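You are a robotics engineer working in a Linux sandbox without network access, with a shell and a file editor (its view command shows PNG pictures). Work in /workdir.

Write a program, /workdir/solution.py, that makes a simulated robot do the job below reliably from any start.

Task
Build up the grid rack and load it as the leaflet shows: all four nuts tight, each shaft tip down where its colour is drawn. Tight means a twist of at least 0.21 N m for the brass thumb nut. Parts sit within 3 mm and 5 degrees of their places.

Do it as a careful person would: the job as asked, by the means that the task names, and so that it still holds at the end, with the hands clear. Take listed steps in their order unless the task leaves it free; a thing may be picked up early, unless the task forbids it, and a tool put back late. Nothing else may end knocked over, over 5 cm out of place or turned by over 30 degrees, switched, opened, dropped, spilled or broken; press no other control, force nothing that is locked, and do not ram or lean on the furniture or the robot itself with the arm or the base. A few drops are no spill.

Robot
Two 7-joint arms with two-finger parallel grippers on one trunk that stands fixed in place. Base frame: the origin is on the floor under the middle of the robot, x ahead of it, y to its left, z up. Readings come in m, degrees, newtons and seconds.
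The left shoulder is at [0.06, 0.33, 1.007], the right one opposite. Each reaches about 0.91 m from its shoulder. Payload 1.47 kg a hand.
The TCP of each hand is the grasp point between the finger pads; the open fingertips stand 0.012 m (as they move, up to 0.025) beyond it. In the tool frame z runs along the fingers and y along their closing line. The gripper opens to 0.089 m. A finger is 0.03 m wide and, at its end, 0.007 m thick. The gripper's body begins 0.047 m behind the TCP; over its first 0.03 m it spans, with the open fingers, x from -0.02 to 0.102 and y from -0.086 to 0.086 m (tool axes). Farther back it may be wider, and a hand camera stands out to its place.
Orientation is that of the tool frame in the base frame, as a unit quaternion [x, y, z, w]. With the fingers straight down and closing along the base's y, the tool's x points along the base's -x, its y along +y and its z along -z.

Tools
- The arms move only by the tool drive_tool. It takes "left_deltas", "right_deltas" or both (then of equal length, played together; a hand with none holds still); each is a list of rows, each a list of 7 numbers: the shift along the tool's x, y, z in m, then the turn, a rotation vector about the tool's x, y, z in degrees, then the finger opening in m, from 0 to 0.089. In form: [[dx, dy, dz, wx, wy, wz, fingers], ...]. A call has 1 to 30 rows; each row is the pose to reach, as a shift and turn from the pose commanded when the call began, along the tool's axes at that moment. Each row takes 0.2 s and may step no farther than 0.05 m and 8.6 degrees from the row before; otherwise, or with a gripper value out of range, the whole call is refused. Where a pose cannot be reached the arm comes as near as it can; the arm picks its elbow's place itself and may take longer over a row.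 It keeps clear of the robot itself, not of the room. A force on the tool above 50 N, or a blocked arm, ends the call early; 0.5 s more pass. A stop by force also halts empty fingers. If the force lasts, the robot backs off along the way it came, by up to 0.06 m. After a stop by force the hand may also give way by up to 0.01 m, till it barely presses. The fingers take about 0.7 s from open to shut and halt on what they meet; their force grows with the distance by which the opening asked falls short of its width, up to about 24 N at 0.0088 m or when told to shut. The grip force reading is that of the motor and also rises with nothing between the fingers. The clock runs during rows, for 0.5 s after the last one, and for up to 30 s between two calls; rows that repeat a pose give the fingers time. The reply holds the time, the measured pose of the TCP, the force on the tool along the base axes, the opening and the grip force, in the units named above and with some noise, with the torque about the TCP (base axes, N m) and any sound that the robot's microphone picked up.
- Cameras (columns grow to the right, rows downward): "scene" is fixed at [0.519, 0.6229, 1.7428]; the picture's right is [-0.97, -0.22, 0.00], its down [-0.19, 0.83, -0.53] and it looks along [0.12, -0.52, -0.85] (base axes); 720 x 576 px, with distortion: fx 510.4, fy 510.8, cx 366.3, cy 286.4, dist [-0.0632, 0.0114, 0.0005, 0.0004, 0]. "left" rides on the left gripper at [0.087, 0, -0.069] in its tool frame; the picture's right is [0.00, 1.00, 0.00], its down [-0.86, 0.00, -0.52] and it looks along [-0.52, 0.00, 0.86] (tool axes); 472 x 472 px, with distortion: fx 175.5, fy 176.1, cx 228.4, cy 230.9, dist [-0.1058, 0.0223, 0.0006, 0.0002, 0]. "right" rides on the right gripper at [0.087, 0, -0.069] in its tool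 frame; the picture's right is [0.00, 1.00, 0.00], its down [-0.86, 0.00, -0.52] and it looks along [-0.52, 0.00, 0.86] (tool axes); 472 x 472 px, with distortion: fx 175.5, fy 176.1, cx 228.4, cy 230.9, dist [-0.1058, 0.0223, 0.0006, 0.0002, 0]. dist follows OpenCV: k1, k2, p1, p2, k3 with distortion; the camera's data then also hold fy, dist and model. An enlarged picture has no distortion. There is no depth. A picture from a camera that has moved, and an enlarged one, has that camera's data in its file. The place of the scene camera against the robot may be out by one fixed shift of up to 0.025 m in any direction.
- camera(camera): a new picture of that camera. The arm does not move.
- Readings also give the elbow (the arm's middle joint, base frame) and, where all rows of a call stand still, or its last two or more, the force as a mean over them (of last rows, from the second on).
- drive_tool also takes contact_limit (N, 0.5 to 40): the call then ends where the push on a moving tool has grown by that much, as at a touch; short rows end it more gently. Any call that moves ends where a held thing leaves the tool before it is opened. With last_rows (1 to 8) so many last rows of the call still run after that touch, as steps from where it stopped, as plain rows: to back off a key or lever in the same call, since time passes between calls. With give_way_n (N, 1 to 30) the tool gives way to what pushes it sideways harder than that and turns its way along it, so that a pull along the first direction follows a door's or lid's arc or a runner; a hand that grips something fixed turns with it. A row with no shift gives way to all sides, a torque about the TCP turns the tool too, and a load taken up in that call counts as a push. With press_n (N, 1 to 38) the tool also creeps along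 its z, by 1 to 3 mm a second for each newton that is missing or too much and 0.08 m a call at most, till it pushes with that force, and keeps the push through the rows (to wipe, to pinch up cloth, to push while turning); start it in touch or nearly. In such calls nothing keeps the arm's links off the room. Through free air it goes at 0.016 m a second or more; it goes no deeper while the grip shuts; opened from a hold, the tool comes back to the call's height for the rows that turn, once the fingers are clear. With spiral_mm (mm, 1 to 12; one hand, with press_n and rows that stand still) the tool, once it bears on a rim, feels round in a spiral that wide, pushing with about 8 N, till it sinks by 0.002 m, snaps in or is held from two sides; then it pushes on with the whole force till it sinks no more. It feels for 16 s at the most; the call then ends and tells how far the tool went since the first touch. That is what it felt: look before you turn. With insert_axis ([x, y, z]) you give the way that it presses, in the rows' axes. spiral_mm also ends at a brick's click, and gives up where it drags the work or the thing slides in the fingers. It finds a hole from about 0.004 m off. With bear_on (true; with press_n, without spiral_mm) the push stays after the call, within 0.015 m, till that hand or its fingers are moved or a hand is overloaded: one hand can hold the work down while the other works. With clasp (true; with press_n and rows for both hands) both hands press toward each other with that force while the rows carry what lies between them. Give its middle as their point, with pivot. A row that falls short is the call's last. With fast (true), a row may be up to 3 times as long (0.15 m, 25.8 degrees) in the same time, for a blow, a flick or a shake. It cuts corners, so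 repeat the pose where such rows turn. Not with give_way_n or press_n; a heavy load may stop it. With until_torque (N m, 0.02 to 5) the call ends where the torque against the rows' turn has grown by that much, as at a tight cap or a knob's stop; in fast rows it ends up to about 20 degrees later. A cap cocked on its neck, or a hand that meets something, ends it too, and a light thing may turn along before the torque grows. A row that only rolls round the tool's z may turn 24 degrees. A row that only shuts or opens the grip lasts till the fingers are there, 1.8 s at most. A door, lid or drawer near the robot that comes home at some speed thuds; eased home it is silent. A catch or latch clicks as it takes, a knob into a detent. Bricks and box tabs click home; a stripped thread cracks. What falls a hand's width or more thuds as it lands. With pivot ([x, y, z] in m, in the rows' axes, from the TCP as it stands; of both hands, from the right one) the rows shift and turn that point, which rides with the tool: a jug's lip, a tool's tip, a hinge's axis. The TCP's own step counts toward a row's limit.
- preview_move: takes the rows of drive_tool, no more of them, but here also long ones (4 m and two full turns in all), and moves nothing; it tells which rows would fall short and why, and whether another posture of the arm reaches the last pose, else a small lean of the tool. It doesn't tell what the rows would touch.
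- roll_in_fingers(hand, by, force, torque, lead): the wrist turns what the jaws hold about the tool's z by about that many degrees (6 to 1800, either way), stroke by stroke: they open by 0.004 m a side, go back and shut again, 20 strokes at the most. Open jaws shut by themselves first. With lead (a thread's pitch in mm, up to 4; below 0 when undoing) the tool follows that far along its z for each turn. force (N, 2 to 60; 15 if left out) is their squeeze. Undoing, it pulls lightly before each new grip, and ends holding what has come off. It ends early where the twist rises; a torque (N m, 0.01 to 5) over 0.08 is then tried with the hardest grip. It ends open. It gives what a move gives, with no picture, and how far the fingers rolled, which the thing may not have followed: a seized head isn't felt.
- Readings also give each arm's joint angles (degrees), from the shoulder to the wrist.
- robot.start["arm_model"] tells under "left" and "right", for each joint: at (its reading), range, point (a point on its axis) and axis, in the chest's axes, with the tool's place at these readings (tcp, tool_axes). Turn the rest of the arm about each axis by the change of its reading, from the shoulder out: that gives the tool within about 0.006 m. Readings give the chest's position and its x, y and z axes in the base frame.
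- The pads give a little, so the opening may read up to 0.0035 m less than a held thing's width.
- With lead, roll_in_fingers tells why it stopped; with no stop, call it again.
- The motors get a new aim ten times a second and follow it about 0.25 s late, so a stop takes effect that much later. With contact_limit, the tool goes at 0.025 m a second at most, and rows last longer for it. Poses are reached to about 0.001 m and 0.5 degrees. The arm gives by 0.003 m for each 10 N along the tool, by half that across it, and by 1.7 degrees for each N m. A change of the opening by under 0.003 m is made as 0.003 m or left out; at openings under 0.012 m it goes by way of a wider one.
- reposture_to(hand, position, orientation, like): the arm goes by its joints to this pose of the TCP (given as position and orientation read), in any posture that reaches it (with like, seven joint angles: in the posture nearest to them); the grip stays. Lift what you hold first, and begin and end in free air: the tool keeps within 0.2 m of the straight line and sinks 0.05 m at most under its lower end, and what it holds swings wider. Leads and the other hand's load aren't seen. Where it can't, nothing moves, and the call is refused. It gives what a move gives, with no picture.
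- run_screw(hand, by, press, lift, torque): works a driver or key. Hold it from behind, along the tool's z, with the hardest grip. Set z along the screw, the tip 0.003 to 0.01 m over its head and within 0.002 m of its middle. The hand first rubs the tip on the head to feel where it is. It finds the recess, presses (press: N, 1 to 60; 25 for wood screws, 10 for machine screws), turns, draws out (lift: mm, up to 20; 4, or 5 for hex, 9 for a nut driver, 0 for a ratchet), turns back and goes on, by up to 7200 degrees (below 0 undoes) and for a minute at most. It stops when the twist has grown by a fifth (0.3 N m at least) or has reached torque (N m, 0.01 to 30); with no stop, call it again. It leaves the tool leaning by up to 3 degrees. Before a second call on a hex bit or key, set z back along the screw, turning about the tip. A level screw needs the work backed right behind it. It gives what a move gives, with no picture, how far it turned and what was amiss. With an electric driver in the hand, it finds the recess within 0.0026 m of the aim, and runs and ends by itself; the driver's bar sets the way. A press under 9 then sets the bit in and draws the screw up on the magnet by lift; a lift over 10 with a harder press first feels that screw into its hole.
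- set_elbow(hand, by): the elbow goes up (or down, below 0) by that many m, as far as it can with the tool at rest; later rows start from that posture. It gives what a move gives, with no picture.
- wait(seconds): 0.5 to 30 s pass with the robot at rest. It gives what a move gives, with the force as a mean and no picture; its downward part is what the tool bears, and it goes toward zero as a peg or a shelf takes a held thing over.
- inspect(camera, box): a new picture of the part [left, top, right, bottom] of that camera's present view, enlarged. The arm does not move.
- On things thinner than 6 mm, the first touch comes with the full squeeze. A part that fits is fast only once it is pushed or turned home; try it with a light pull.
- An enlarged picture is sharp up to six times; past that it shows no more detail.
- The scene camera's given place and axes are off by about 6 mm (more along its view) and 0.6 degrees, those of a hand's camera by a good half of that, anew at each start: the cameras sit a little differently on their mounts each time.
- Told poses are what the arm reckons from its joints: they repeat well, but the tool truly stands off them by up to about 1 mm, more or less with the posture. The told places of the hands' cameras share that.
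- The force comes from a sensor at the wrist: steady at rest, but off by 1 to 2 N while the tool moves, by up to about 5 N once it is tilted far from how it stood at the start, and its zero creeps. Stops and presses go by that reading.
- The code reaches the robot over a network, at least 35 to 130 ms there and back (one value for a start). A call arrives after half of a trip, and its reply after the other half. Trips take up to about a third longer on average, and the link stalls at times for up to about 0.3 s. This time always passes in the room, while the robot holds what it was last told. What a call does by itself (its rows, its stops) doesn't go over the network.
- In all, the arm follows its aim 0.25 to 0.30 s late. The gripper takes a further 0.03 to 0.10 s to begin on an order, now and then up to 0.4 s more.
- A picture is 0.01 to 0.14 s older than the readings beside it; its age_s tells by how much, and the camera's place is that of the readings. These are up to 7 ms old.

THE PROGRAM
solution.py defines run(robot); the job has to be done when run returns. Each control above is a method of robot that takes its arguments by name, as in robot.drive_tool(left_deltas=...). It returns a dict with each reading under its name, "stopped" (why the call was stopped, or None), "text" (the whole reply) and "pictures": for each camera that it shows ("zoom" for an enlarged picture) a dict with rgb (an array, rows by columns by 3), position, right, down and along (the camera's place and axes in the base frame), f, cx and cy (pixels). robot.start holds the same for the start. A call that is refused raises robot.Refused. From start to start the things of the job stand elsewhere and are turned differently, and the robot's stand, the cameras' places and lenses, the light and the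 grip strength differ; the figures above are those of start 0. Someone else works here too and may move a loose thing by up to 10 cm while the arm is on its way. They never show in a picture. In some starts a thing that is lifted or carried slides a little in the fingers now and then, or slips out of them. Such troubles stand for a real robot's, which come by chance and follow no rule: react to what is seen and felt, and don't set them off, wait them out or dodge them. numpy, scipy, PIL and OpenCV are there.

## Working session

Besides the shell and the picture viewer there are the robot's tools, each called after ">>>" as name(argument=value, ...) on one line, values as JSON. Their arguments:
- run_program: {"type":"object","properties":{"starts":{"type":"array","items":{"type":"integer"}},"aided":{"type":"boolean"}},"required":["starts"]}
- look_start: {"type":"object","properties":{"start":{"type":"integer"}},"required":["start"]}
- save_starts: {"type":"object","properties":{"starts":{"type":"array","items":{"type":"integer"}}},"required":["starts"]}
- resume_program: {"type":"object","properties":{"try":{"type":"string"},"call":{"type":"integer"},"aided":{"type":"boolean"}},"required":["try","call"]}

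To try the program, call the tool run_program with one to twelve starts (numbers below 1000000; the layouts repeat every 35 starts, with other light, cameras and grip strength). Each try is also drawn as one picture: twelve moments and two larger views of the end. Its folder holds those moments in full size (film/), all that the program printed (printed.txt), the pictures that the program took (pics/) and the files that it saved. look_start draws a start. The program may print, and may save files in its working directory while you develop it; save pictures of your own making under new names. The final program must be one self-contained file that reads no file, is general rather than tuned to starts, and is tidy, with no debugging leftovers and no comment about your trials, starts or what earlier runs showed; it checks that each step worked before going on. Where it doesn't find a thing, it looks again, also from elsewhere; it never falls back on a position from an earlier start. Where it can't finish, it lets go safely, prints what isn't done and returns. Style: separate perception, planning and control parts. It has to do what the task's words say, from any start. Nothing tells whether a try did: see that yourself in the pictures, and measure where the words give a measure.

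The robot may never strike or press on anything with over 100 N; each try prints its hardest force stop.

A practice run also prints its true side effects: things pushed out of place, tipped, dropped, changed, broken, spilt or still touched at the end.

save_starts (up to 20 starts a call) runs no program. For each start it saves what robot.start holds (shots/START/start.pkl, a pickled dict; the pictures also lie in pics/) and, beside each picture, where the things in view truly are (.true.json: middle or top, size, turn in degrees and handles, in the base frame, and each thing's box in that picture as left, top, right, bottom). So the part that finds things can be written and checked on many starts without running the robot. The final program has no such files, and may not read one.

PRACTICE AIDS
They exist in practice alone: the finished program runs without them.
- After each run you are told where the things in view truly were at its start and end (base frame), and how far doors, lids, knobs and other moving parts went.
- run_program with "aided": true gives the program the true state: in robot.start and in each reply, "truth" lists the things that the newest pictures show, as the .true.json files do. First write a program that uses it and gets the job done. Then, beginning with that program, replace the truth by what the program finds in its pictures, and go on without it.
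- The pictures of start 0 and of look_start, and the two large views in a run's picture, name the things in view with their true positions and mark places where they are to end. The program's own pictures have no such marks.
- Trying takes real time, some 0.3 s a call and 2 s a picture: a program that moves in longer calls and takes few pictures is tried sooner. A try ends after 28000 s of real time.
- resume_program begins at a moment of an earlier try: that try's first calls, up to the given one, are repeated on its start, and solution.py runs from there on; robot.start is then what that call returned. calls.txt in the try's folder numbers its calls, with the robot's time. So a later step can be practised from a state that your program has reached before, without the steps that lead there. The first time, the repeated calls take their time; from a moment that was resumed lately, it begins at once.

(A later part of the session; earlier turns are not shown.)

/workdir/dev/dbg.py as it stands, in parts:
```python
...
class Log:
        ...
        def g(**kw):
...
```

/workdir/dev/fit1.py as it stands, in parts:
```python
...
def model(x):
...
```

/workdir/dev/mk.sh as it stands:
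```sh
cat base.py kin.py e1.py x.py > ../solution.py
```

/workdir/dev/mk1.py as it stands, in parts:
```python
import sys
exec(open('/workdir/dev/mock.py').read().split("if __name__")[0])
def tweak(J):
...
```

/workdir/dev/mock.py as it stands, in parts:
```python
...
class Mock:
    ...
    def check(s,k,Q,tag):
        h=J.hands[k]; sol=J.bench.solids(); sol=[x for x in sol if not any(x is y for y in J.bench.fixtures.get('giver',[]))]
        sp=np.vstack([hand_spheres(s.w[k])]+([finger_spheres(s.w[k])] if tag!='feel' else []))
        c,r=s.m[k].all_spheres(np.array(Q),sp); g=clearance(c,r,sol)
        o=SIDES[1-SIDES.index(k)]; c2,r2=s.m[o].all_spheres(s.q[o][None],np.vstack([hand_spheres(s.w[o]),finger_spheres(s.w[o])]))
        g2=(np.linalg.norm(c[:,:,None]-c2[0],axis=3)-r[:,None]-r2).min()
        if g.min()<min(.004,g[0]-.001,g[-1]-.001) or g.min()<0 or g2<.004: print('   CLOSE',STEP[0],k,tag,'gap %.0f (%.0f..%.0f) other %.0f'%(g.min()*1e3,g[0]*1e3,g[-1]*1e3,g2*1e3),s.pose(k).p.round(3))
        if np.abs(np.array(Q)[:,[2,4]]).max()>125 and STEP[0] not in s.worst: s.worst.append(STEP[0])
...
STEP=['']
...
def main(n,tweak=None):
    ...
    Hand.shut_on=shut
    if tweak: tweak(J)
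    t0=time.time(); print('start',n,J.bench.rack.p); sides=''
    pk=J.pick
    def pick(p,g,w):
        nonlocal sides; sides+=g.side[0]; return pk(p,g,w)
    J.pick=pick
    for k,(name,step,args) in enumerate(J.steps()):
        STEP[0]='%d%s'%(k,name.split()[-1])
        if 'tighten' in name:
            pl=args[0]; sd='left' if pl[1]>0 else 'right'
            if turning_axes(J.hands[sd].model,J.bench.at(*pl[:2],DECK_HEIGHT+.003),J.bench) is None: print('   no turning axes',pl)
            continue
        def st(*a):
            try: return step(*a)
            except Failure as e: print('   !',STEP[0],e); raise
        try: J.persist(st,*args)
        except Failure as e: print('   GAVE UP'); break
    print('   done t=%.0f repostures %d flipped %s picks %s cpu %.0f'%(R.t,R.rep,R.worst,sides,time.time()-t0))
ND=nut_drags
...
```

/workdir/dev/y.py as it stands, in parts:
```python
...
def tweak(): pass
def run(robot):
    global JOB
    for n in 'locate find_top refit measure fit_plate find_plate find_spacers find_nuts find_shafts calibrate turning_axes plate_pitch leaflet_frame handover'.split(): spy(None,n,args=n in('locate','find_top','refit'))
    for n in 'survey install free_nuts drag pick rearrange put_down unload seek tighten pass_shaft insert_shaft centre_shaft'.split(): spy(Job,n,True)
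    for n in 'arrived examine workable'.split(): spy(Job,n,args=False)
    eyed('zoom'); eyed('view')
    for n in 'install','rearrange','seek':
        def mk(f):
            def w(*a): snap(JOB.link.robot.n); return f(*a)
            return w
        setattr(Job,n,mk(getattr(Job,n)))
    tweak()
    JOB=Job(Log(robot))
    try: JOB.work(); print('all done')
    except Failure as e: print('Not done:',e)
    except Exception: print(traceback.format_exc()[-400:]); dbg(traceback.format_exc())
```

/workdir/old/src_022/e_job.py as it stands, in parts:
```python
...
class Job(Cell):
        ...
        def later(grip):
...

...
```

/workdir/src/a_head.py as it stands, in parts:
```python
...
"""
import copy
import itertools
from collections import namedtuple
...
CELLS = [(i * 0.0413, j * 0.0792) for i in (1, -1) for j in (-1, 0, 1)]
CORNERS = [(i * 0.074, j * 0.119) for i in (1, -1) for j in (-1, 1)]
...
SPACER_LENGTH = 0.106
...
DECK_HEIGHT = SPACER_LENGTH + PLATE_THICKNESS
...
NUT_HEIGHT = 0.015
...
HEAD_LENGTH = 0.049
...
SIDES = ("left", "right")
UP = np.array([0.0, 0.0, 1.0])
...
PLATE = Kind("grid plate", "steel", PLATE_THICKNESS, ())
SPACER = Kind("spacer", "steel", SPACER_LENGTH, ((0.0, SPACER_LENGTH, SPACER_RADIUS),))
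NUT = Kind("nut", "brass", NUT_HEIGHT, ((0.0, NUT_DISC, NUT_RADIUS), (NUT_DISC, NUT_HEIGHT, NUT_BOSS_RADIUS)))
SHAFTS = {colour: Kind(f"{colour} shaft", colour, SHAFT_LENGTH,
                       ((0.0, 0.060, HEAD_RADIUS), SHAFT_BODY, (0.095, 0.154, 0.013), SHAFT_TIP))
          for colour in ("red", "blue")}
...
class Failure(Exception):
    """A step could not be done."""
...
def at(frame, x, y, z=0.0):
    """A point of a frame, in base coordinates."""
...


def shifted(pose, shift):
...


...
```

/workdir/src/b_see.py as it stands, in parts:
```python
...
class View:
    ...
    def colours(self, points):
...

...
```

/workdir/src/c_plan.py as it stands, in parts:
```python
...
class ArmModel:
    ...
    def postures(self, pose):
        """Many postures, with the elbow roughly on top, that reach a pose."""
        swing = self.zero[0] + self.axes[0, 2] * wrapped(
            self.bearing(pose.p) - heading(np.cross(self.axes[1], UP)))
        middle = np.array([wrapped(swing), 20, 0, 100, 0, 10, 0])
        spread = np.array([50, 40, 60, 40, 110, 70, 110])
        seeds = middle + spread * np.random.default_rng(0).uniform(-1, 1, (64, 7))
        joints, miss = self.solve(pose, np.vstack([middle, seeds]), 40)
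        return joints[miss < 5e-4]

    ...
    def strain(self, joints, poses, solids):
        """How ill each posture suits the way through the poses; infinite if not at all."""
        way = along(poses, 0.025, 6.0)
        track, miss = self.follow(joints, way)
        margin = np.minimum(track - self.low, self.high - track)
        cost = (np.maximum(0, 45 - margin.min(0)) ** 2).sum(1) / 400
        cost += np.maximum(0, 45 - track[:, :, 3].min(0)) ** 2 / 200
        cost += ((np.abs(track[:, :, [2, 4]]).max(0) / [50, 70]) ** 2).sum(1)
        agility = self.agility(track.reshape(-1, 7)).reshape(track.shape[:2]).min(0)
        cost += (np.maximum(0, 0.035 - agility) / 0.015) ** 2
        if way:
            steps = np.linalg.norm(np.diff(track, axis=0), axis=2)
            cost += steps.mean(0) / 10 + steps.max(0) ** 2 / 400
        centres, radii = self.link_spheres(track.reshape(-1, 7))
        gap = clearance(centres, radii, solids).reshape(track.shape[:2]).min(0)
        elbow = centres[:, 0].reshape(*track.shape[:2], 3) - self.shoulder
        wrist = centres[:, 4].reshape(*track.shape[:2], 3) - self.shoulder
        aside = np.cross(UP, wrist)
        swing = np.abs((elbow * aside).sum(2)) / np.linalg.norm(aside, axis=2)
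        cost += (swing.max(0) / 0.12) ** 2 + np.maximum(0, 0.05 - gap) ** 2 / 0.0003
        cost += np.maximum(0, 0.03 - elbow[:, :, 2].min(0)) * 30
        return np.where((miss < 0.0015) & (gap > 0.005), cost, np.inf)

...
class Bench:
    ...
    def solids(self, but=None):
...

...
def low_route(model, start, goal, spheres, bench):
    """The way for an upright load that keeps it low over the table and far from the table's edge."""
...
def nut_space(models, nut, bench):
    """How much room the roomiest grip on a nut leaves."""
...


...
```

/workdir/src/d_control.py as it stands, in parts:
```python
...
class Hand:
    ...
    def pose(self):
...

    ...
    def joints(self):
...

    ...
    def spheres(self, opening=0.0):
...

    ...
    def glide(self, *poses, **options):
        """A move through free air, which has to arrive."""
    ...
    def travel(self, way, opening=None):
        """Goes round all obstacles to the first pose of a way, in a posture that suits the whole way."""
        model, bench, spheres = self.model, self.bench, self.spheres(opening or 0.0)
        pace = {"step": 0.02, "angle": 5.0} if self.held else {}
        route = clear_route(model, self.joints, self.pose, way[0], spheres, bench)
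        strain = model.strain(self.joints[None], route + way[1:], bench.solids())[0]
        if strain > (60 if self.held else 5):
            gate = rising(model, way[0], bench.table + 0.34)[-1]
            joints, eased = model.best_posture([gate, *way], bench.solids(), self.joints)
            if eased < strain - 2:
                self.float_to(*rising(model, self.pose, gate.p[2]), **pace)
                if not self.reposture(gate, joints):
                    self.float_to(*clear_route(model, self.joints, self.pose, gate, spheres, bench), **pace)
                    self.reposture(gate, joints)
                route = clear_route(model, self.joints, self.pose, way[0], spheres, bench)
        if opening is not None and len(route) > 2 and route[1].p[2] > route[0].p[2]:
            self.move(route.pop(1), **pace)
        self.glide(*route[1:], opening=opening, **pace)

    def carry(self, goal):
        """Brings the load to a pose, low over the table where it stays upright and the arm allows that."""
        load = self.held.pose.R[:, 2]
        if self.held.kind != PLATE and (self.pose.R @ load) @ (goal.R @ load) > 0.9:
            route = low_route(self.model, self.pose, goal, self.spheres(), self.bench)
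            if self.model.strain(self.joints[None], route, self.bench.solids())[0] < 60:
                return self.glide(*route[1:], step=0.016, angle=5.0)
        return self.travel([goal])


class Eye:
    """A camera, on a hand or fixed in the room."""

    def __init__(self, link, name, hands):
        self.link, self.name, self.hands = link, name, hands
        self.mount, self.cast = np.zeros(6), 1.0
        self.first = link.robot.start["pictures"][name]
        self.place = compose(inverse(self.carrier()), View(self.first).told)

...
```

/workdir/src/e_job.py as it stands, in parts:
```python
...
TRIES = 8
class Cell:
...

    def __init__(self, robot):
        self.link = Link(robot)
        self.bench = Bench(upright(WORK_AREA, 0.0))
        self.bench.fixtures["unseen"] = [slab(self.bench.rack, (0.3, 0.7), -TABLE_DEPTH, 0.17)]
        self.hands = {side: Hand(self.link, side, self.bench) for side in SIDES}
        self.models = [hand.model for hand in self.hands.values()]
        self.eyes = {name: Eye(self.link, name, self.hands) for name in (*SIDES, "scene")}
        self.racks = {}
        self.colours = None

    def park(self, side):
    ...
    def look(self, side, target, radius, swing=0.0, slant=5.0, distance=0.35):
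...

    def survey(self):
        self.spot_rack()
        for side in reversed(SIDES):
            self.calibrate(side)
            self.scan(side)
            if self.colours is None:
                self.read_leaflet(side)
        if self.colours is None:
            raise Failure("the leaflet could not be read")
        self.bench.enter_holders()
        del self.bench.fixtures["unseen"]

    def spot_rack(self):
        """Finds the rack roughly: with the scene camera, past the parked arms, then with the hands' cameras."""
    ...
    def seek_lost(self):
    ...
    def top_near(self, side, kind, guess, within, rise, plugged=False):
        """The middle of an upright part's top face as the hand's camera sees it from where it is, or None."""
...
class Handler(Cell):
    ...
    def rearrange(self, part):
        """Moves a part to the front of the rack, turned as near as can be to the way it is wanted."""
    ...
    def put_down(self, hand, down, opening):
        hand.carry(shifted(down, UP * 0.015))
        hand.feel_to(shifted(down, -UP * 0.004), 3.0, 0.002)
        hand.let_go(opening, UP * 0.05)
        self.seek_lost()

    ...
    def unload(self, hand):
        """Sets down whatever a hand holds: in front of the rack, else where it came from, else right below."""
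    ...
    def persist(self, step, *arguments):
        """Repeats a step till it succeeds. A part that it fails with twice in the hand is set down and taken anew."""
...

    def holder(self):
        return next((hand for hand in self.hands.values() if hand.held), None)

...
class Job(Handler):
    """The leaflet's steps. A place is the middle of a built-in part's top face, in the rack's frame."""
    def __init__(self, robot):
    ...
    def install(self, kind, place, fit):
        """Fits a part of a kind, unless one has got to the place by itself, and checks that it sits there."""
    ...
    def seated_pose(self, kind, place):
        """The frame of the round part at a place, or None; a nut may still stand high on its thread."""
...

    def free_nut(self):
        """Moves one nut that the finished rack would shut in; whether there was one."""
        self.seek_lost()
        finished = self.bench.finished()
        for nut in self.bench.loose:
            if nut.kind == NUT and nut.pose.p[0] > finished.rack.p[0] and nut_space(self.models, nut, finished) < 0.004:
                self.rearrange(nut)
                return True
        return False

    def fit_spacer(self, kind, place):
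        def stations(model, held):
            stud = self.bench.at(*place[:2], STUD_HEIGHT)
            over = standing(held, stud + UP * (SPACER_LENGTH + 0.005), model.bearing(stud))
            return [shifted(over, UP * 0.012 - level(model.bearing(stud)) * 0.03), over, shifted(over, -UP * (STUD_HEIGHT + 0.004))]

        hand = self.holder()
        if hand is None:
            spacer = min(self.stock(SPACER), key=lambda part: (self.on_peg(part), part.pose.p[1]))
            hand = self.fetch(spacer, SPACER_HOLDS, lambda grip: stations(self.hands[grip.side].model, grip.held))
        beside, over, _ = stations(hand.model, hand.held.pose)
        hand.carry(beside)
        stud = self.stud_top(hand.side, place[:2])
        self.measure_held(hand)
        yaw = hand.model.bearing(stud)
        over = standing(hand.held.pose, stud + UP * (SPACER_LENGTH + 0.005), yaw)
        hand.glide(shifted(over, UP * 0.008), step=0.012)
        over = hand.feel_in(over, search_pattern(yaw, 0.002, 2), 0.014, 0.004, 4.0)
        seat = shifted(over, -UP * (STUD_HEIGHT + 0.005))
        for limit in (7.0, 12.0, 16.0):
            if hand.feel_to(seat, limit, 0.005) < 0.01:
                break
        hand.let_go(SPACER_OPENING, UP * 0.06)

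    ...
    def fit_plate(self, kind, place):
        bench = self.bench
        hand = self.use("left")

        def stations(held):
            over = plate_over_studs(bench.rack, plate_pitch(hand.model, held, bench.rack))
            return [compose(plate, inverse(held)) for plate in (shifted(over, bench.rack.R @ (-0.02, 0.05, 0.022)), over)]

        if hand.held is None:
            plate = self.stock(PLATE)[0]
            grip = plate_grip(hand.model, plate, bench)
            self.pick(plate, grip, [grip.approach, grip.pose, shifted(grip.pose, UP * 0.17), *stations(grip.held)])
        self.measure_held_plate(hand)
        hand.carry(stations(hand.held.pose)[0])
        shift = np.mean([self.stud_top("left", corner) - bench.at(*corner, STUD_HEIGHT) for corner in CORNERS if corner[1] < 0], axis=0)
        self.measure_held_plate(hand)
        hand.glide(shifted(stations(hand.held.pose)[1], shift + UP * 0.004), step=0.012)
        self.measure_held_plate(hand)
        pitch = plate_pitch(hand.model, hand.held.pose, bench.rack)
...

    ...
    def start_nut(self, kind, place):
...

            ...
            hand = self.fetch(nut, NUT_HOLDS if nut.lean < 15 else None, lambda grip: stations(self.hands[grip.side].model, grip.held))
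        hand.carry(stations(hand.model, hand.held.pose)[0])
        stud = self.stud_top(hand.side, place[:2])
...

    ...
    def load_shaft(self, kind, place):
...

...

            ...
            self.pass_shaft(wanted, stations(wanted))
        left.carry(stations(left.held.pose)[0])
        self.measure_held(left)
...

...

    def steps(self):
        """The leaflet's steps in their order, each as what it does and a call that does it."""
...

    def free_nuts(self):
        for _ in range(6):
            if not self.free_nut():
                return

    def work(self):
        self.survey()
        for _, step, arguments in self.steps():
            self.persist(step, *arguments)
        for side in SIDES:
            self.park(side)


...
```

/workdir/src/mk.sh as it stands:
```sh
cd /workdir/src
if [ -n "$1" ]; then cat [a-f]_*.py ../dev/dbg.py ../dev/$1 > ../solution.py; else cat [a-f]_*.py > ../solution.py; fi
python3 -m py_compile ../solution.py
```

```bash
cd /workdir && python3 - <<'EOF'
p='src/c_plan.py'; s=open(p).read()
s=s.replace('''        cost += ((np.abs(track[:, :, [2, 4]]).max(0) / [50, 70]) ** 2).sum(1)
''','''        twist = np.abs(track[:, :, [2, 4]]).max(0)
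        cost += ((twist / [60, 70]) ** 2 + (twist / 80) ** 4).sum(1)
''')
s=s.replace("spread = np.array([50, 40, 60, 40, 110, 70, 110])","spread = np.array([60, 40, 70, 40, 70, 70, 70])")
s=s.replace("cost += (swing.max(0) / 0.12) ** 2","cost += (swing.max(0) / 0.16) ** 2")
open(p,'w').write(s)
p='src/d_control.py'; s=open(p).read()
old=s[s.index("    def carry(self, goal):"):s.index("class Eye:")]
new='''    def carry(self, *way):
        """Brings the load to the first pose of a way, low over the table where it stays upright and the arm allows that."""
        load = self.held.pose.R[:, 2]
        if self.held.kind != PLATE and (self.pose.R @ load) @ (way[0].R @ load) > 0.9:
            route = low_route(self.model, self.pose, way[0], self.spheres(), self.bench)
            if self.model.strain(self.joints[None], [*route, *way[1:]], self.bench.solids())[0] < 80:
                return self.glide(*route[1:], step=0.016, angle=5.0)
        return self.travel(list(way))


'''
s=s.replace(old,new).replace("(60 if self.held else 5)","(80 if self.held else 5)")
open(p,'w').write(s)
p='src/e_job.py'; s=open(p).read()
s=s.replace('''        beside, over, _ = stations(hand.model, hand.held.pose)
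        hand.carry(beside)
''','''        hand.carry(*stations(hand.model, hand.held.pose))
''')
s=s.replace("hand.carry(stations(hand.held.pose)[0])","hand.carry(*stations(hand.held.pose))").replace("hand.carry(stations(hand.model, hand.held.pose)[0])","hand.carry(*stations(hand.model, hand.held.pose))").replace("left.carry(stations(left.held.pose)[0])","left.carry(*stations(left.held.pose))").replace("hand.carry(shifted(down, UP * 0.015))","hand.carry(shifted(down, UP * 0.015), down)")
open(p,'w').write(s)
s=open('dev/mock.py').read()
s=s.replace("if g.min()<min(.004,g[0]-.001,g[-1]-.001) or g.min()<0 or g2<.004:","if (g.min()<min(.004,g[0]-.001,g[-1]-.001) or g.min()<-.0015*('shaft' in STEP[0]) or g2<.004):")
open('dev/mock.py','w').write(s)
EOF
(python3 dev/mock.py 0 1 2 3 4 5 6 7 8 9 > /tmp/m1.txt &  python3 dev/mock.py 10 11 12 13 14 15 16 17 18 19 > /tmp/m2.txt; wait); cat /tmp/m1.txt /tmp/m2.txt | tr '\n' ' ' | sed 's/start/\nstart/g; s/  */ /g; s/repostures/rep/g'
```

```text
start 0 [0.72 0.08 0.78] done t=725 rep 23 flipped [] picks lllllrlrlrrrrrr cpu 15 
start 1 [ 0.77 -0.02 0.78] done t=705 rep 16 flipped ['2spacer', '8nut'] picks rllllrlrrrrrrrr cpu 14 
start 2 [0.72 0.08 0.78] done t=718 rep 23 flipped [] picks lllllrlllrrrrrr cpu 15 
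start 3 [0.72 0.08 0.78] done t=733 rep 24 flipped ['8nut', '10nut'] picks lllllllrlrrrrrr cpu 12 
start 4 [0.72 0.08 0.78] drag [('left', array([0.02, 0. , 0. ]))] found nut [ 0.13 0.022 -0.025] lean 3 found nut [-0.145 -0.032 -0.025] lean 0 done t=798 rep 27 flipped [] picks llllllllrlrrrrrr cpu 18 
start 5 [0.72 0.03 0.78] done t=694 rep 18 flipped ['1spacer'] picks lllllrlllrrrrrr cpu 11 
start 6 [0.72 0.08 0.78] done t=714 rep 21 flipped ['6nut'] picks lllllrllrrrrrrr cpu 13 
start 7 [0.72 0.03 0.78] done t=694 rep 18 flipped ['1spacer'] picks lllllrlllrrrrrr cpu 12 
start 8 [ 0.72 -0.02 0.78] done t=677 rep 12 flipped ['1spacer', '2spacer'] picks lllllrlrrrrrrrr cpu 13 
start 9 [0.77 0.08 0.78] done t=685 rep 18 flipped ['1spacer', '2spacer'] picks lllllllllrrrrrr cpu 13 
start 10 [0.72 0.03 0.78] done t=700 rep 17 flipped ['1spacer', '6nut', '10nut', '12nut'] picks lllllrlllrrrrrr cpu 12 
start 11 [0.72 0.08 0.78] done t=723 rep 22 flipped [] picks lllllrlrlrrrrrr cpu 13 
start 12 [0.72 0.08 0.78] drag [('left', array([0.038, 0.014, 0. ]))] found nut [ 0.185 0.133 -0.026] lean 0 done t=749 rep 22 flipped [] picks lllllllllrrrrrr cpu 23 
start 13 [0.72 0.03 0.78] done t=694 rep 17 flipped ['1spacer', '6nut', '8nut'] picks lllllrlllrrrrrr cpu 12 
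start 14 [0.72 0.08 0.78] done t=730 rep 22 flipped [] picks lllllrlrlrrrrrr cpu 13 
start 15 [0.72 0.13 0.78] done t=720 rep 21 flipped ['12nut', '14shaft'] picks lllllrlllrrrrrr cpu 12 
start 16 [0.72 0.13 0.78] done t=701 rep 20 flipped [] picks lllllllllrrrrrr cpu 11 
start 17 [0.72 0.08 0.78] done t=717 rep 21 flipped [] picks lllllrlrlrrrrrr cpu 13 
start 18 [0.72 0.03 0.78] drag [('left', array([0.012, 0.069, 0. ]))] CLOSE 0rack left feel gap -3 (6..3) other 551 [0.849 0.215 0.775] found nut [ 0.122 0.169 -0.025] lean 3 done t=718 rep 16 flipped ['1spacer'] picks lllllrlllrrrrrr cpu 15 
start 19 [0.72 0.08 0.78] found nut [-0.145 0.128 -0.025] lean 0 done t=754 rep 23 flipped ['10nut'] picks llllllrlllrrrrrr cpu 14 
```

```bash
cd /workdir && python3 - <<'EOF'
import re,glob
for f in sorted(glob.glob('runs/02[12]_*/log.txt')):
    o=[];prev={}
    n=0;cross=0
    for l in open(f):
        m=re.match(r"#(\d+) t\d+ (\w+) \{'(left|right|hand)(.*?)\} p.*? q\[(.*?)\]",l)
        if not m: continue
        s=m[3] if m[3]!='hand' else ('left' if 'left' in m[4] else 'right'); q=list(map(int,m[5].split(',')))
        if s in prev and m[2]=='drive_tool':
            if prev[s][5]*q[5]<0: cross+=1
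            if abs(q[4])>110 and abs(prev[s][4])<=110: o.append((int(m[1]),s[0],prev[s][4:6],q[4:6]))
        prev[s]=q
    print(f[5:18],'crossings',cross,'flips',o)
EOF
python3 dev/mk1.py 9 1spacer 2spacer | head -12
```

```text
021_start0/lo crossings 9 flips []
021_start12/l crossings 11 flips []
021_start2/lo crossings 11 flips []
022_start0/lo crossings 16 flips []
022_start12/l crossings 24 flips []
022_start15/l crossings 10 flips [(98, 'l', [36, 8], [132, 14])]
022_start3/lo crossings 23 flips []
022_start5/lo crossings 11 flips [(50, 'l', [-40, 8], [-159, 8]), (66, 'l', [-55, 17], [-170, 8])]
022_start6/lo crossings 23 flips []
start 9 [0.77 0.08 0.78]
      1spacer r reposture [46, -15, -8, 108, -2, 87, -142] -> [-29, -37, 3, 129, 4, 73, -7] [ 0.38  -0.47   1.117] z [ 0.24 -0.09 -0.97] 
      1spacer r travel [46, -16, -8, 118, -2, 78, -142] -> [-29, -37, 3, 129, 4, 73, -7] [ 0.38  -0.47   1.117] z [ 0.24 -0.09 -0.97] 
      1spacer l reposture [68, -32, -27, 112, -14, 97, -137] -> [-1, -9, 3, 133, -17, 5, 19] [0.632 0.292 1.08 ] z [ 0.78  0.   -0.62] 
      1spacer l travel [68, -32, -27, 112, -14, 97, -137] -> [-35, 17, 36, 123, -145, 11, 137] [0.632 0.292 0.883] z [ 0.78 -0.   -0.62] 
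      1spacer l carry [-35, 18, 36, 123, -145, 11, 138] -> [-1, 57, 48, 61, -65, 29, 32] [ 0.817 -0.026  1.015] z [ 0.71 -0.33 -0.62] held
      2spacer l travel [5, 70, 45, 48, -67, 26, 30] -> [-60, 25, 54, 122, -147, 10, 127] [0.632 0.357 0.883] z [ 0.78 -0.   -0.62] 
      2spacer l carry [-61, 25, 54, 123, -148, 11, 127] -> [-26, 40, 44, 86, -67, 18, 44] [0.814 0.204 1.015] z [ 0.77 -0.13 -0.62] held
   done t=685 repostures 18 flipped ['1spacer', '2spacer'] picks lllllllllrrrrrr cpu 11
```

```bash
cd /workdir && python3 - <<'EOF'
p='src/e_job.py'; s=open(p).read()
s=s.replace('''    def survey(self):
        self.spot_rack()
''','''    def survey(self):
        self.bench.loose = []
        self.spot_rack()
''')
s=s.replace('''    def __init__(self, robot):
        super().__init__(robot)
        self.last_side = "left"

''','')
old=s[s.index("    def steps(self):"):]
new='''    def load_cell(self, index):
        self.install(SHAFTS[self.colours[index]], (*CELLS[index], DECK_HEIGHT + HEAD_LENGTH), self.load_shaft)

    def review(self):
        """Looks once more at each shaft and each nut on the finished rack."""
        places = [(SHAFTS[colour], (*cell, DECK_HEIGHT + HEAD_LENGTH)) for colour, cell in zip(self.colours, CELLS)]
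        for kind, place in places + [(NUT, (*corner, DECK_HEIGHT + NUT_HEIGHT)) for corner in CORNERS]:
            if self.seated_pose(kind, place) is None:
                raise Failure(f"a {kind.name} is no longer seen in its place")

    def steps(self):
        """The leaflet's steps in their order, each as what it does, a method and its arguments."""
        yield "find the parts and read the leaflet", self.survey, ()
        yield "move the nuts out from behind the rack", self.free_nuts, ()
        for number, corner in enumerate(CORNERS, 1):
            yield f"fit spacer {number}", self.install, (SPACER, (*corner, SPACER_LENGTH), self.fit_spacer)
        yield "fit the grid plate", self.install, (PLATE, (0, 0, DECK_HEIGHT), self.fit_plate)
        for number, corner in enumerate(CORNERS, 1):
            place = (*corner, DECK_HEIGHT + NUT_HEIGHT)
            yield f"start nut {number}", self.install, (NUT, place, self.start_nut)
            yield f"tighten nut {number}", self.tighten, (place,)
        for index in range(len(CELLS)):
            yield f"load shaft {index + 1}", self.load_cell, (index,)
        yield "check the finished rack", self.review, ()

    def work(self):
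        steps = self.steps()
        for name, step, arguments in steps:
            try:
                self.persist(step, *arguments)
            except Failure as failure:
                print(f"Stopped, as {failure}. Not done:", ", ".join([name, *(later[0] for later in steps)]))
        self.stand_clear()


def run(robot):
    Job(robot).work()
'''
s=s.replace(old,new)
old=s[s.index("    def free_nut(self):"):s.index("    def fit_spacer(self")]
new='''    def free_nuts(self):
        """Moves the nuts that the finished rack would shut in."""
        for _ in range(TRIES):
            self.seek_lost()
            finished = self.bench.finished()
            shut_in = [nut for nut in self.bench.loose if nut.kind == NUT and nut.pose.p[0] > finished.rack.p[0]
                       and nut_space(self.models, nut, finished) < 0.004]
            if not shut_in:
                return
            self.rearrange(shut_in[0])

'''
s=s.replace(old,new)
s=s.replace('''    def holder(self):''','''    def stand_clear(self):
        """Sets down what the hands hold and takes them away from the bench."""
        for _ in range(3):
            with contextlib.suppress(Failure):
                while self.holder():
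                    self.unload(self.holder())
                for side in SIDES:
                    self.park(side)
                return

    def holder(self):''')
open(p,'w').write(s)
p='src/a_head.py'; s=open(p).read(); s=s.replace("import copy\n","import contextlib\nimport copy\n"); open(p,'w').write(s)
s=open('dev/mock.py').read()
s=s.replace("""        STEP[0]='%d%s'%(k,name.split()[-1])
""","""        STEP[0]=name.replace(' ','_')
        if k==0: continue
""")
open('dev/mock.py','w').write(s)
s=open('dev/y.py').read()
s=s.replace("try: JOB.work(); print('all done')\n    except Failure as e: print('Not done:',e)\n","try: JOB.work(); print('end',len(JOB.bench.built))\n").replace("centre_shaft'.split()","centre_shaft review'.split()")
s=s.replace("    tweak()\n","    import builtins; globals()['print']=lambda *a,**k: builtins.print(*a,**k) if 'file' in k else builtins.print(' '.join(map(str,a))[:400 if 'Traceback' in str(a) or 'line' in str(a) else 70])\n    tweak()\n")
open('dev/y.py','w').write(s)
EOF
python3 dev/mock.py 0 && sh src/mk.sh y.py
```

```text
start 0 [0.72 0.08 0.78]
   CLOSE check_the_finished_rack left move gap -6 (24..-6) other 404 [ 0.646 -0.039  0.954]
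   CLOSE check_the_finished_rack left move gap -6 (-6..22) other 404 [ 0.646 -0.039  0.984]
   done t=752 repostures 23 flipped [] picks lllllrlrlrrrrrr cpu 12
```

```bash
cd /workdir && python3 - <<'EOF'
p='src/e_job.py'; s=open(p).read()
old=s[s.index("    def review(self):"):s.index("    def steps(self):")]
new='''    def review(self):
        """Looks once more at each shaft's cap on the finished rack."""
        self.look("left", self.bench.at(0, 0, DECK_HEIGHT + HEAD_LENGTH), 0.15, distance=0.22)
        for colour, cell in zip(self.colours, CELLS):
            seat = self.bench.at(*cell, DECK_HEIGHT + HEAD_LENGTH)
            cap = self.top_near("left", SHAFTS[colour], seat, 0.008, 0.0)
            if cap is None or np.linalg.norm(cap - seat) > 0.004:
                raise Failure(f"a {colour} shaft is no longer seen in its place")

'''
s=s.replace(old,new); open(p,'w').write(s)
EOF
python3 dev/mock.py 0 && sh src/mk.sh y.py
```

```text
start 0 [0.72 0.08 0.78]
   done t=727 repostures 23 flipped [] picks lllllrlrlrrrrrr cpu 14
```

>>> run_program(starts=[0,1,4,5,8,9,15,18], aided=true)

```text
start 0: the program ran to its end; ended at 1326 s after 377 calls; force stops 0; side effects: none; picture: runs/023_start0/film.png
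truly, at the start (base frame, m): grid plate middle [0.73, 0.41, 0.763], turned -90.0 degrees; tall spacer middle [0.582, 0.487, 0.799], turned -90.0 degrees; tall spacer middle [0.582, 0.422, 0.799], turned -90.0 degrees; tall spacer middle [0.582, 0.357, 0.799], turned -90.0 degrees; tall spacer middle [0.582, 0.292, 0.799], turned -90.0 degrees; red banded shaft middle [0.66, -0.14, 0.78], turned 0.0 degrees; blue banded shaft middle [0.66, -0.198, 0.78], turned 0.0 degrees; blue banded shaft middle [0.66, -0.256, 0.78], turned 0.0 degrees; red banded shaft middle [0.66, -0.314, 0.78], turned 0.0 degrees; blue banded shaft middle [0.66, -0.372, 0.78], turned 0.0 degrees; red banded shaft middle [0.66, -0.43, 0.78], turned 0.0 degrees; brass thumb nut middle [0.561, 0.2, 0.747], turned 134.0 degrees; brass thumb nut middle [0.583, 0.147, 0.747], turned 173.0 degrees; brass thumb nut middle [0.55, -0.004, 0.747], turned -95.0 degrees; brass thumb nut middle [0.819, -0.169, 0.747], turned 11.0 degrees
truly, at the end (base frame, m): grid plate middle [0.73, 0.41, 0.763], turned -90.0 degrees; tall spacer middle [0.582, 0.487, 0.799], turned -90.0 degrees; tall spacer middle [0.158, -0.031, 0.099], turned 29.0 degrees; tall spacer middle [0.794, 0.198, 0.834], turned -100.0 degrees; tall spacer middle [0.795, -0.039, 0.834], turned -127.0 degrees; red banded shaft middle [0.66, -0.14, 0.78], turned 0.0 degrees; blue banded shaft middle [0.66, -0.198, 0.78], turned 0.0 degrees; blue banded shaft middle [0.66, -0.256, 0.78], turned 0.0 degrees; red banded shaft middle [0.66, -0.314, 0.78], turned 0.0 degrees; blue banded shaft middle [0.66, -0.372, 0.78], turned 0.0 degrees; red banded shaft middle [0.66, -0.43, 0.78], turned 0.0 degrees; brass thumb nut middle [0.561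, 0.2, 0.747], turned 134.0 degrees; brass thumb nut middle [0.575, 0.133, 0.747], turned 133.0 degrees; brass thumb nut middle [0.547, -0.007, 0.747], turned -94.0 degrees; brass thumb nut middle [0.819, -0.169, 0.747], turned 11.0 degrees
!108 spacer does not sit in its place
!144 spacer was not where it had been
!181 spacer was not where it had been
!224 fingers missed spacer
!260 spacer was not where it had been
!302 fingers missed spacer
!339 spacer was not where it had been
!376 spacer was not where it had been
Stopped, as the spacer was not where it had been. Not done: fit spacer
end 2

start 1: the program ran to its end; ended at 1524 s after 632 calls; force stops 3, the hardest at 53 N; side effects: grid shaft is still touched; picture: runs/023_start1/film.png
truly, at the start (base frame, m): grid plate middle [0.78, 0.31, 0.763], turned -90.0 degrees; tall spacer middle [0.632, 0.387, 0.799], turned -90.0 degrees; tall spacer middle [0.632, 0.322, 0.799], turned -90.0 degrees; tall spacer middle [0.632, 0.257, 0.799], turned -90.0 degrees; tall spacer middle [0.632, 0.192, 0.799], turned -90.0 degrees; red banded shaft middle [0.71, -0.24, 0.78], turned 0.0 degrees; blue banded shaft middle [0.71, -0.298, 0.78], turned 0.0 degrees; blue banded shaft middle [0.71, -0.356, 0.78], turned 0.0 degrees; red banded shaft middle [0.71, -0.414, 0.78], turned 0.0 degrees; blue banded shaft middle [0.71, -0.472, 0.78], turned 0.0 degrees; red banded shaft middle [0.71, -0.53, 0.78], turned 0.0 degrees; brass thumb nut middle [0.59, 0.196, 0.747], turned -74.0 degrees; brass thumb nut middle [0.603, -0.047, 0.747], turned -122.0 degrees; brass thumb nut middle [0.613, -0.162, 0.747], turned -21.0 degrees; brass thumb nut middle [0.888, -0.226, 0.747], turned -29.0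 degrees
truly, at the end (base frame, m): grid plate middle [0.77, -0.019, 0.888], turned -90.0 degrees; tall spacer middle [0.697, 0.099, 0.834], turned -120.0 degrees; tall spacer middle [0.697, -0.139, 0.834], turned -126.0 degrees; tall spacer middle [0.845, 0.099, 0.834], turned -106.0 degrees; tall spacer middle [0.844, -0.139, 0.834], turned -117.0 degrees; red banded shaft middle [0.81, -0.098, 0.848], turned 106.0 degrees; blue banded shaft middle [0.666, -0.191, 0.961], turned -151.0 degrees; blue banded shaft middle [0.71, -0.356, 0.78], turned 0.0 degrees; red banded shaft middle [0.71, -0.414, 0.78], turned 0.0 degrees; blue banded shaft middle [0.71, -0.472, 0.78], turned 0.0 degrees; red banded shaft middle [0.71, -0.53, 0.78], turned 0.0 degrees; brass thumb nut middle [0.844, 0.099, 0.897], turned -76.0 degrees; brass thumb nut middle [0.696, 0.099, 0.897], turned -139.0 degrees; brass thumb nut middle [0.696, -0.139, 0.897], turned -44.0 degrees; brass thumb nut middle [0.844, -0.139, 0.897], turned -33.0 degrees; leaflet middle [1.067, -0.138, 0.873], turned -100.0 degrees
!135 grid plate slipped out of fingers
!264 nut slipped out of fingers
!582 fingers did not get down beside sh
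!589 fingers did not get down beside sh
!596 fingers did not get down beside sh
!603 fingers did not get down beside sh
!610 fingers did not get down beside sh
!617 fingers did not get down beside sh
!624 fingers did not get down beside sh
!629 fingers did not get down beside sh
Stopped, as the fingers did not get down beside the shaft's head. Not 
!630 right hand did not get where it wa
!631 right hand did not get where it wa
!632 right hand did not get where it wa
end 10

start 4: the program ran to its end; ended at 1167 s after 441 calls; force stops 0; side effects: none; picture: runs/023_start4/film.png
truly, at the start (base frame, m): grid plate middle [0.73, 0.41, 0.763], turned -90.0 degrees; tall spacer middle [0.582, 0.487, 0.799], turned -90.0 degrees; tall spacer middle [0.582, 0.422, 0.799], turned -90.0 degrees; tall spacer middle [0.582, 0.357, 0.799], turned -90.0 degrees; tall spacer middle [0.582, 0.292, 0.799], turned -90.0 degrees; red banded shaft middle [0.66, -0.14, 0.78], turned 0.0 degrees; blue banded shaft middle [0.66, -0.198, 0.78], turned 0.0 degrees; blue banded shaft middle [0.66, -0.256, 0.78], turned 0.0 degrees; red banded shaft middle [0.66, -0.314, 0.78], turned 0.0 degrees; blue banded shaft middle [0.66, -0.372, 0.78], turned 0.0 degrees; red banded shaft middle [0.66, -0.43, 0.78], turned 0.0 degrees; brass thumb nut middle [0.604, -0.081, 0.747], turned 122.0 degrees; brass thumb nut middle [0.554, 0.119, 0.747], turned -82.0 degrees; brass thumb nut middle [0.83, 0.102, 0.748], turned 55.0 degrees; brass thumb nut middle [0.578, -0.024, 0.747], turned -152.0 degrees
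truly, at the end (base frame, m): grid plate middle [0.73, 0.41, 0.763], turned -90.0 degrees; tall spacer middle [0.582, 0.487, 0.799], turned -90.0 degrees; tall spacer middle [0.582, 0.422, 0.799], turned -90.0 degrees; tall spacer middle [0.582, 0.357, 0.799], turned -90.0 degrees; tall spacer middle [0.794, -0.039, 0.834], turned -116.0 degrees; red banded shaft middle [0.66, -0.14, 0.78], turned 0.0 degrees; blue banded shaft middle [0.66, -0.198, 0.78], turned 0.0 degrees; blue banded shaft middle [0.66, -0.256, 0.78], turned 0.0 degrees; red banded shaft middle [0.66, -0.314, 0.78], turned 0.0 degrees; blue banded shaft middle [0.66, -0.372, 0.78], turned 0.0 degrees; red banded shaft middle [0.66, -0.43, 0.78], turned 0.0 degrees; brass thumb nut middle [0.604, -0.081, 0.747], turned 122.0 degrees; brass thumb nut middle [0.574, 0.121, 0.747], turned -129.0 degrees; brass thumb nut middle [0.829, 0.106, 0.748], turned 27.0 degrees; brass thumb nut middle [0.578, -0.024, 0.747], turned -152.0 degrees
!223 spacer does not sit in its place
!237 spacer was not where it had been
!284 fingers missed spacer
!305 fingers missed spacer
!336 fingers missed spacer
!391 fingers missed spacer
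!421 fingers missed spacer
!440 fingers missed spacer
Stopped, as the fingers missed the spacer. Not done: fit spacer 1, fit
end 0

start 5: the program ran to its end; ended at 1330 s after 523 calls; force stops 2, the hardest at 51 N; side effects: grid shaft is still touched; picture: runs/023_start5/film.png
truly, at the start (base frame, m): grid plate middle [0.73, 0.36, 0.763], turned -90.0 degrees; tall spacer middle [0.582, 0.437, 0.799], turned -90.0 degrees; tall spacer middle [0.582, 0.372, 0.799], turned -90.0 degrees; tall spacer middle [0.582, 0.307, 0.799], turned -90.0 degrees; tall spacer middle [0.582, 0.242, 0.799], turned -90.0 degrees; red banded shaft middle [0.66, -0.19, 0.78], turned 0.0 degrees; blue banded shaft middle [0.66, -0.248, 0.78], turned 0.0 degrees; blue banded shaft middle [0.66, -0.306, 0.78], turned 0.0 degrees; red banded shaft middle [0.66, -0.364, 0.78], turned 0.0 degrees; blue banded shaft middle [0.66, -0.422, 0.78], turned 0.0 degrees; red banded shaft middle [0.66, -0.48, 0.78], turned 0.0 degrees; brass thumb nut middle [0.57, 0.123, 0.747], turned -30.0 degrees; brass thumb nut middle [0.647, 0.235, 0.747], turned -141.0 degrees; brass thumb nut middle [0.581, 0.021, 0.747], turned -88.0 degrees; brass thumb nut middle [0.594, -0.04, 0.747], turned 60.0 degrees
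truly, at the end (base frame, m): grid plate middle [0.721, 0.031, 0.888], turned -90.0 degrees; tall spacer middle [0.646, -0.089, 0.834], turned -136.0 degrees; tall spacer middle [0.794, 0.149, 0.834], turned -103.0 degrees; tall spacer middle [0.794, -0.088, 0.834], turned -119.0 degrees; red banded shaft middle [0.629, -0.096, 0.97], turned 127.0 degrees; blue banded shaft middle [0.66, -0.248, 0.78], turned 0.0 degrees; blue banded shaft middle [0.66, -0.306, 0.78], turned 0.0 degrees; red banded shaft middle [0.66, -0.364, 0.78], turned 0.0 degrees; blue banded shaft middle [0.66, -0.422, 0.78], turned 0.0 degrees; red banded shaft middle [0.66, -0.48, 0.78], turned 0.0 degrees; brass thumb nut middle [0.794, 0.149, 0.897], turned -49.0 degrees; brass thumb nut middle [0.646, 0.149, 0.897], turned -158.0 degrees; brass thumb nut middle [0.646, -0.089, 0.897], turned -114.0 degrees; brass thumb nut middle [0.794, -0.089, 0.897], turned 9.0 degrees; leaflet middle [1.029, 0.043, 0.873], turned -69.0 degrees
!481 fingers did not get down beside sh
!490 fingers did not get down beside sh
!495 fingers did not get down beside sh
!500 fingers did not get down beside sh
!505 fingers did not get down beside sh
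!510 fingers did not get down beside sh
!515 fingers did not get down beside sh
!520 fingers did not get down beside sh
Stopped, as the fingers did not get down beside the shaft's head. Not 
!521 right hand did not get where it wa
!522 right hand did not get where it wa
!523 right hand did not get where it wa
end 9

start 8: the program ran to its end; ended at 1302 s after 477 calls; force stops 3, the hardest at 52 N; side effects: grid shaft is still touched; picture: runs/023_start8/film.png
truly, at the start (base frame, m): grid plate middle [0.73, 0.31, 0.763], turned -90.0 degrees; tall spacer middle [0.582, 0.387, 0.799], turned -90.0 degrees; tall spacer middle [0.582, 0.322, 0.799], turned -90.0 degrees; tall spacer middle [0.582, 0.257, 0.799], turned -90.0 degrees; tall spacer middle [0.582, 0.192, 0.799], turned -90.0 degrees; red banded shaft middle [0.66, -0.24, 0.78], turned 0.0 degrees; blue banded shaft middle [0.66, -0.298, 0.78], turned 0.0 degrees; blue banded shaft middle [0.66, -0.356, 0.78], turned 0.0 degrees; red banded shaft middle [0.66, -0.414, 0.78], turned 0.0 degrees; blue banded shaft middle [0.66, -0.472, 0.78], turned 0.0 degrees; red banded shaft middle [0.66, -0.53, 0.78], turned 0.0 degrees; brass thumb nut middle [0.588, -0.117, 0.747], turned 168.0 degrees; brass thumb nut middle [0.561, -0.172, 0.747], turned -60.0 degrees; brass thumb nut middle [0.546, 0.109, 0.747], turned -12.0 degrees; brass thumb nut middle [0.796, -0.249, 0.747], turned -23.0 degrees
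truly, at the end (base frame, m): grid plate middle [0.721, -0.019, 0.888], turned -90.0 degrees; tall spacer middle [0.647, -0.139, 0.834], turned -129.0 degrees; tall spacer middle [0.794, 0.099, 0.834], turned -107.0 degrees; tall spacer middle [0.795, -0.139, 0.834], turned -123.0 degrees; red banded shaft middle [0.628, -0.223, 0.951], turned -118.0 degrees; blue banded shaft middle [0.66, -0.298, 0.78], turned 0.0 degrees; blue banded shaft middle [0.66, -0.356, 0.78], turned 0.0 degrees; red banded shaft middle [0.66, -0.414, 0.78], turned 0.0 degrees; blue banded shaft middle [0.66, -0.472, 0.78], turned 0.0 degrees; red banded shaft middle [0.66, -0.53, 0.78], turned 0.0 degrees; brass thumb nut middle [0.646, 0.099, 0.897], turned 161.0 degrees; brass thumb nut middle [0.646, -0.139, 0.897], turned -78.0 degrees; brass thumb nut middle [0.794, 0.099, 0.897], turned -51.0 degrees; brass thumb nut middle [0.794, -0.139, 0.897], turned -51.0 degrees; leaflet middle [1.027, -0.048, 0.873], turned -83.0 degrees
!77 left hand did not get where it was
!449 fingers did not get down beside sh
!454 fingers did not get down beside sh
!457 shaft's cap is not seen
!460 shaft's cap is not seen
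!463 shaft's cap is not seen
!468 fingers did not get down beside sh
!471 shaft's cap is not seen
!474 shaft's cap is not seen
Stopped, as the shaft's cap is not seen. Not done: load shaft 1, load 
!475 right hand did not get where it wa
!476 right hand did not get where it wa
!477 right hand did not get where it wa
end 9

start 9: the program ran to its end; ended at 2174 s after 891 calls; force stops 0; side effects: none; picture: runs/023_start9/film.png
truly, at the start (base frame, m): grid plate middle [0.78, 0.41, 0.763], turned -90.0 degrees; tall spacer middle [0.632, 0.487, 0.799], turned -90.0 degrees; tall spacer middle [0.632, 0.422, 0.799], turned -90.0 degrees; tall spacer middle [0.632, 0.357, 0.799], turned -90.0 degrees; tall spacer middle [0.632, 0.292, 0.799], turned -90.0 degrees; red banded shaft middle [0.71, -0.14, 0.78], turned 0.0 degrees; blue banded shaft middle [0.71, -0.198, 0.78], turned 0.0 degrees; blue banded shaft middle [0.71, -0.256, 0.78], turned 0.0 degrees; red banded shaft middle [0.71, -0.314, 0.78], turned 0.0 degrees; blue banded shaft middle [0.71, -0.372, 0.78], turned 0.0 degrees; red banded shaft middle [0.71, -0.43, 0.78], turned 0.0 degrees; brass thumb nut middle [0.598, 0.213, 0.747], turned 90.0 degrees; brass thumb nut middle [0.756, 0.298, 0.747], turned 113.0 degrees; brass thumb nut middle [0.628, -0.047, 0.747], turned -84.0 degrees; brass thumb nut middle [0.646, 0.101, 0.747], turned -160.0 degrees
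truly, at the end (base frame, m): grid plate middle [0.771, 0.081, 0.888], turned -90.0 degrees; tall spacer middle [0.696, 0.199, 0.834], turned -122.0 degrees; tall spacer middle [0.696, -0.04, 0.834], turned -130.0 degrees; tall spacer middle [0.845, 0.199, 0.834], turned -100.0 degrees; tall spacer middle [0.844, -0.039, 0.834], turned -115.0 degrees; red banded shaft middle [0.813, 0.003, 0.848], turned 110.0 degrees; blue banded shaft middle [0.811, 0.083, 0.848], turned 118.0 degrees; blue banded shaft middle [0.812, 0.16, 0.848], turned 123.0 degrees; red banded shaft middle [0.73, 0.002, 0.848], turned 108.0 degrees; blue banded shaft middle [0.728, 0.084, 0.848], turned 114.0 degrees; red banded shaft middle [0.728, 0.162, 0.848], turned 114.0 degrees; brass thumb nut middle [0.844, 0.199, 0.897], turned 64.0 degrees; brass thumb nut middle [0.696, 0.199, 0.897], turned 87.0 degrees; brass thumb nut middle [0.844, -0.039, 0.897], turned -114.0 degrees; brass thumb nut middle [0.696, -0.039, 0.897], turned 155.0 degrees
!275 nut is not tight on grid plate
end 15

start 15: the program ran to its end; ended at 494 s after 248 calls; force stops 0; side effects: none; picture: runs/023_start15/film.png
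truly, at the start (base frame, m): grid plate middle [0.73, 0.46, 0.763], turned -90.0 degrees; tall spacer middle [0.582, 0.537, 0.799], turned -90.0 degrees; tall spacer middle [0.582, 0.472, 0.799], turned -90.0 degrees; tall spacer middle [0.582, 0.407, 0.799], turned -90.0 degrees; tall spacer middle [0.582, 0.342, 0.799], turned -90.0 degrees; red banded shaft middle [0.66, -0.09, 0.78], turned 0.0 degrees; blue banded shaft middle [0.66, -0.148, 0.78], turned 0.0 degrees; blue banded shaft middle [0.66, -0.206, 0.78], turned 0.0 degrees; red banded shaft middle [0.66, -0.264, 0.78], turned 0.0 degrees; blue banded shaft middle [0.66, -0.322, 0.78], turned 0.0 degrees; red banded shaft middle [0.66, -0.38, 0.78], turned 0.0 degrees; brass thumb nut middle [0.522, 0.314, 0.747], turned 45.0 degrees; brass thumb nut middle [0.576, 0.089, 0.747], turned 106.0 degrees; brass thumb nut middle [0.579, 0.19, 0.747], turned -140.0 degrees; brass thumb nut middle [0.542, -0.031, 0.747], turned -140.0 degrees
truly, at the end (base frame, m): grid plate middle [0.701, 0.433, 0.763], turned -89.0 degrees; tall spacer middle [0.646, 0.248, 0.834], turned -110.0 degrees; tall spacer middle [0.647, 0.011, 0.834], turned -138.0 degrees; tall spacer middle [0.794, 0.25, 0.834], turned -106.0 degrees; tall spacer middle [0.794, 0.012, 0.834], turned -112.0 degrees; red banded shaft middle [0.66, -0.09, 0.78], turned 0.0 degrees; blue banded shaft middle [0.66, -0.148, 0.78], turned 0.0 degrees; blue banded shaft middle [0.66, -0.206, 0.78], turned 0.0 degrees; red banded shaft middle [0.66, -0.264, 0.78], turned 0.0 degrees; blue banded shaft middle [0.66, -0.322, 0.78], turned 0.0 degrees; red banded shaft middle [0.66, -0.38, 0.78], turned 0.0 degrees; brass thumb nut middle [0.522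, 0.314, 0.747], turned 45.0 degrees; brass thumb nut middle [0.576, 0.089, 0.747], turned 106.0 degrees; brass thumb nut middle [0.579, 0.19, 0.747], turned -140.0 degrees; brass thumb nut middle [0.542, -0.031, 0.747], turned -140.0 degrees
!127 left hand did not get where it was
!128 left hand did not get where it was
!172 grid plate slipped out of fingers
!183 fingers missed grid plate
!195 fingers missed grid plate
!206 fingers missed grid plate
!217 fingers missed grid plate
!227 fingers missed grid plate
!237 fingers missed grid plate
!247 fingers missed grid plate
Stopped, as the fingers missed the grid plate. Not done: fit the grid 
end 4

start 18: the program ran to its end; ended at 374 s after 191 calls; force stops 0; side effects: none; picture: runs/023_start18/film.png
truly, at the start (base frame, m): grid plate middle [0.73, 0.36, 0.763], turned -90.0 degrees; tall spacer middle [0.582, 0.437, 0.799], turned -90.0 degrees; tall spacer middle [0.582, 0.372, 0.799], turned -90.0 degrees; tall spacer middle [0.582, 0.307, 0.799], turned -90.0 degrees; tall spacer middle [0.582, 0.242, 0.799], turned -90.0 degrees; red banded shaft middle [0.66, -0.19, 0.78], turned 0.0 degrees; blue banded shaft middle [0.66, -0.248, 0.78], turned 0.0 degrees; blue banded shaft middle [0.66, -0.306, 0.78], turned 0.0 degrees; red banded shaft middle [0.66, -0.364, 0.78], turned 0.0 degrees; blue banded shaft middle [0.66, -0.422, 0.78], turned 0.0 degrees; red banded shaft middle [0.66, -0.48, 0.78], turned 0.0 degrees; brass thumb nut middle [0.568, 0.128, 0.747], turned 133.0 degrees; brass thumb nut middle [0.572, 0.07, 0.747], turned 138.0 degrees; brass thumb nut middle [0.83, 0.13, 0.748], turned -48.0 degrees; brass thumb nut middle [0.796, -0.264, 0.747], turned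 -98.0 degrees
truly, at the end (base frame, m): grid plate middle [0.714, 0.378, 0.763], turned -74.0 degrees; tall spacer middle [0.582, 0.437, 0.799], turned -90.0 degrees; tall spacer middle [0.582, 0.372, 0.799], turned -90.0 degrees; tall spacer middle [0.582, 0.307, 0.799], turned -90.0 degrees; tall spacer middle [0.582, 0.242, 0.799], turned -90.0 degrees; red banded shaft middle [0.66, -0.19, 0.78], turned 0.0 degrees; blue banded shaft middle [0.66, -0.248, 0.78], turned 0.0 degrees; blue banded shaft middle [0.66, -0.306, 0.78], turned 0.0 degrees; red banded shaft middle [0.66, -0.364, 0.78], turned 0.0 degrees; blue banded shaft middle [0.66, -0.422, 0.78], turned 0.0 degrees; red banded shaft middle [0.66, -0.48, 0.78], turned 0.0 degrees; brass thumb nut middle [0.568, 0.128, 0.747], turned 133.0 degrees; brass thumb nut middle [0.572, 0.07, 0.747], turned 138.0 degrees; brass thumb nut middle [0.83, 0.142, 0.748], turned -58.0 degrees; brass thumb nut middle [0.796, -0.264, 0.747], turned -98.0 degrees
!106 nut was not where it had been
!118 nut was not where it had been
!130 nut was not where it had been
!142 nut was not where it had been
!154 nut was not where it had been
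!166 nut was not where it had been
!178 nut was not where it had been
!190 nut was not where it had been
Stopped, as the nut was not where it had been. Not done: move the nuts
end 0
```

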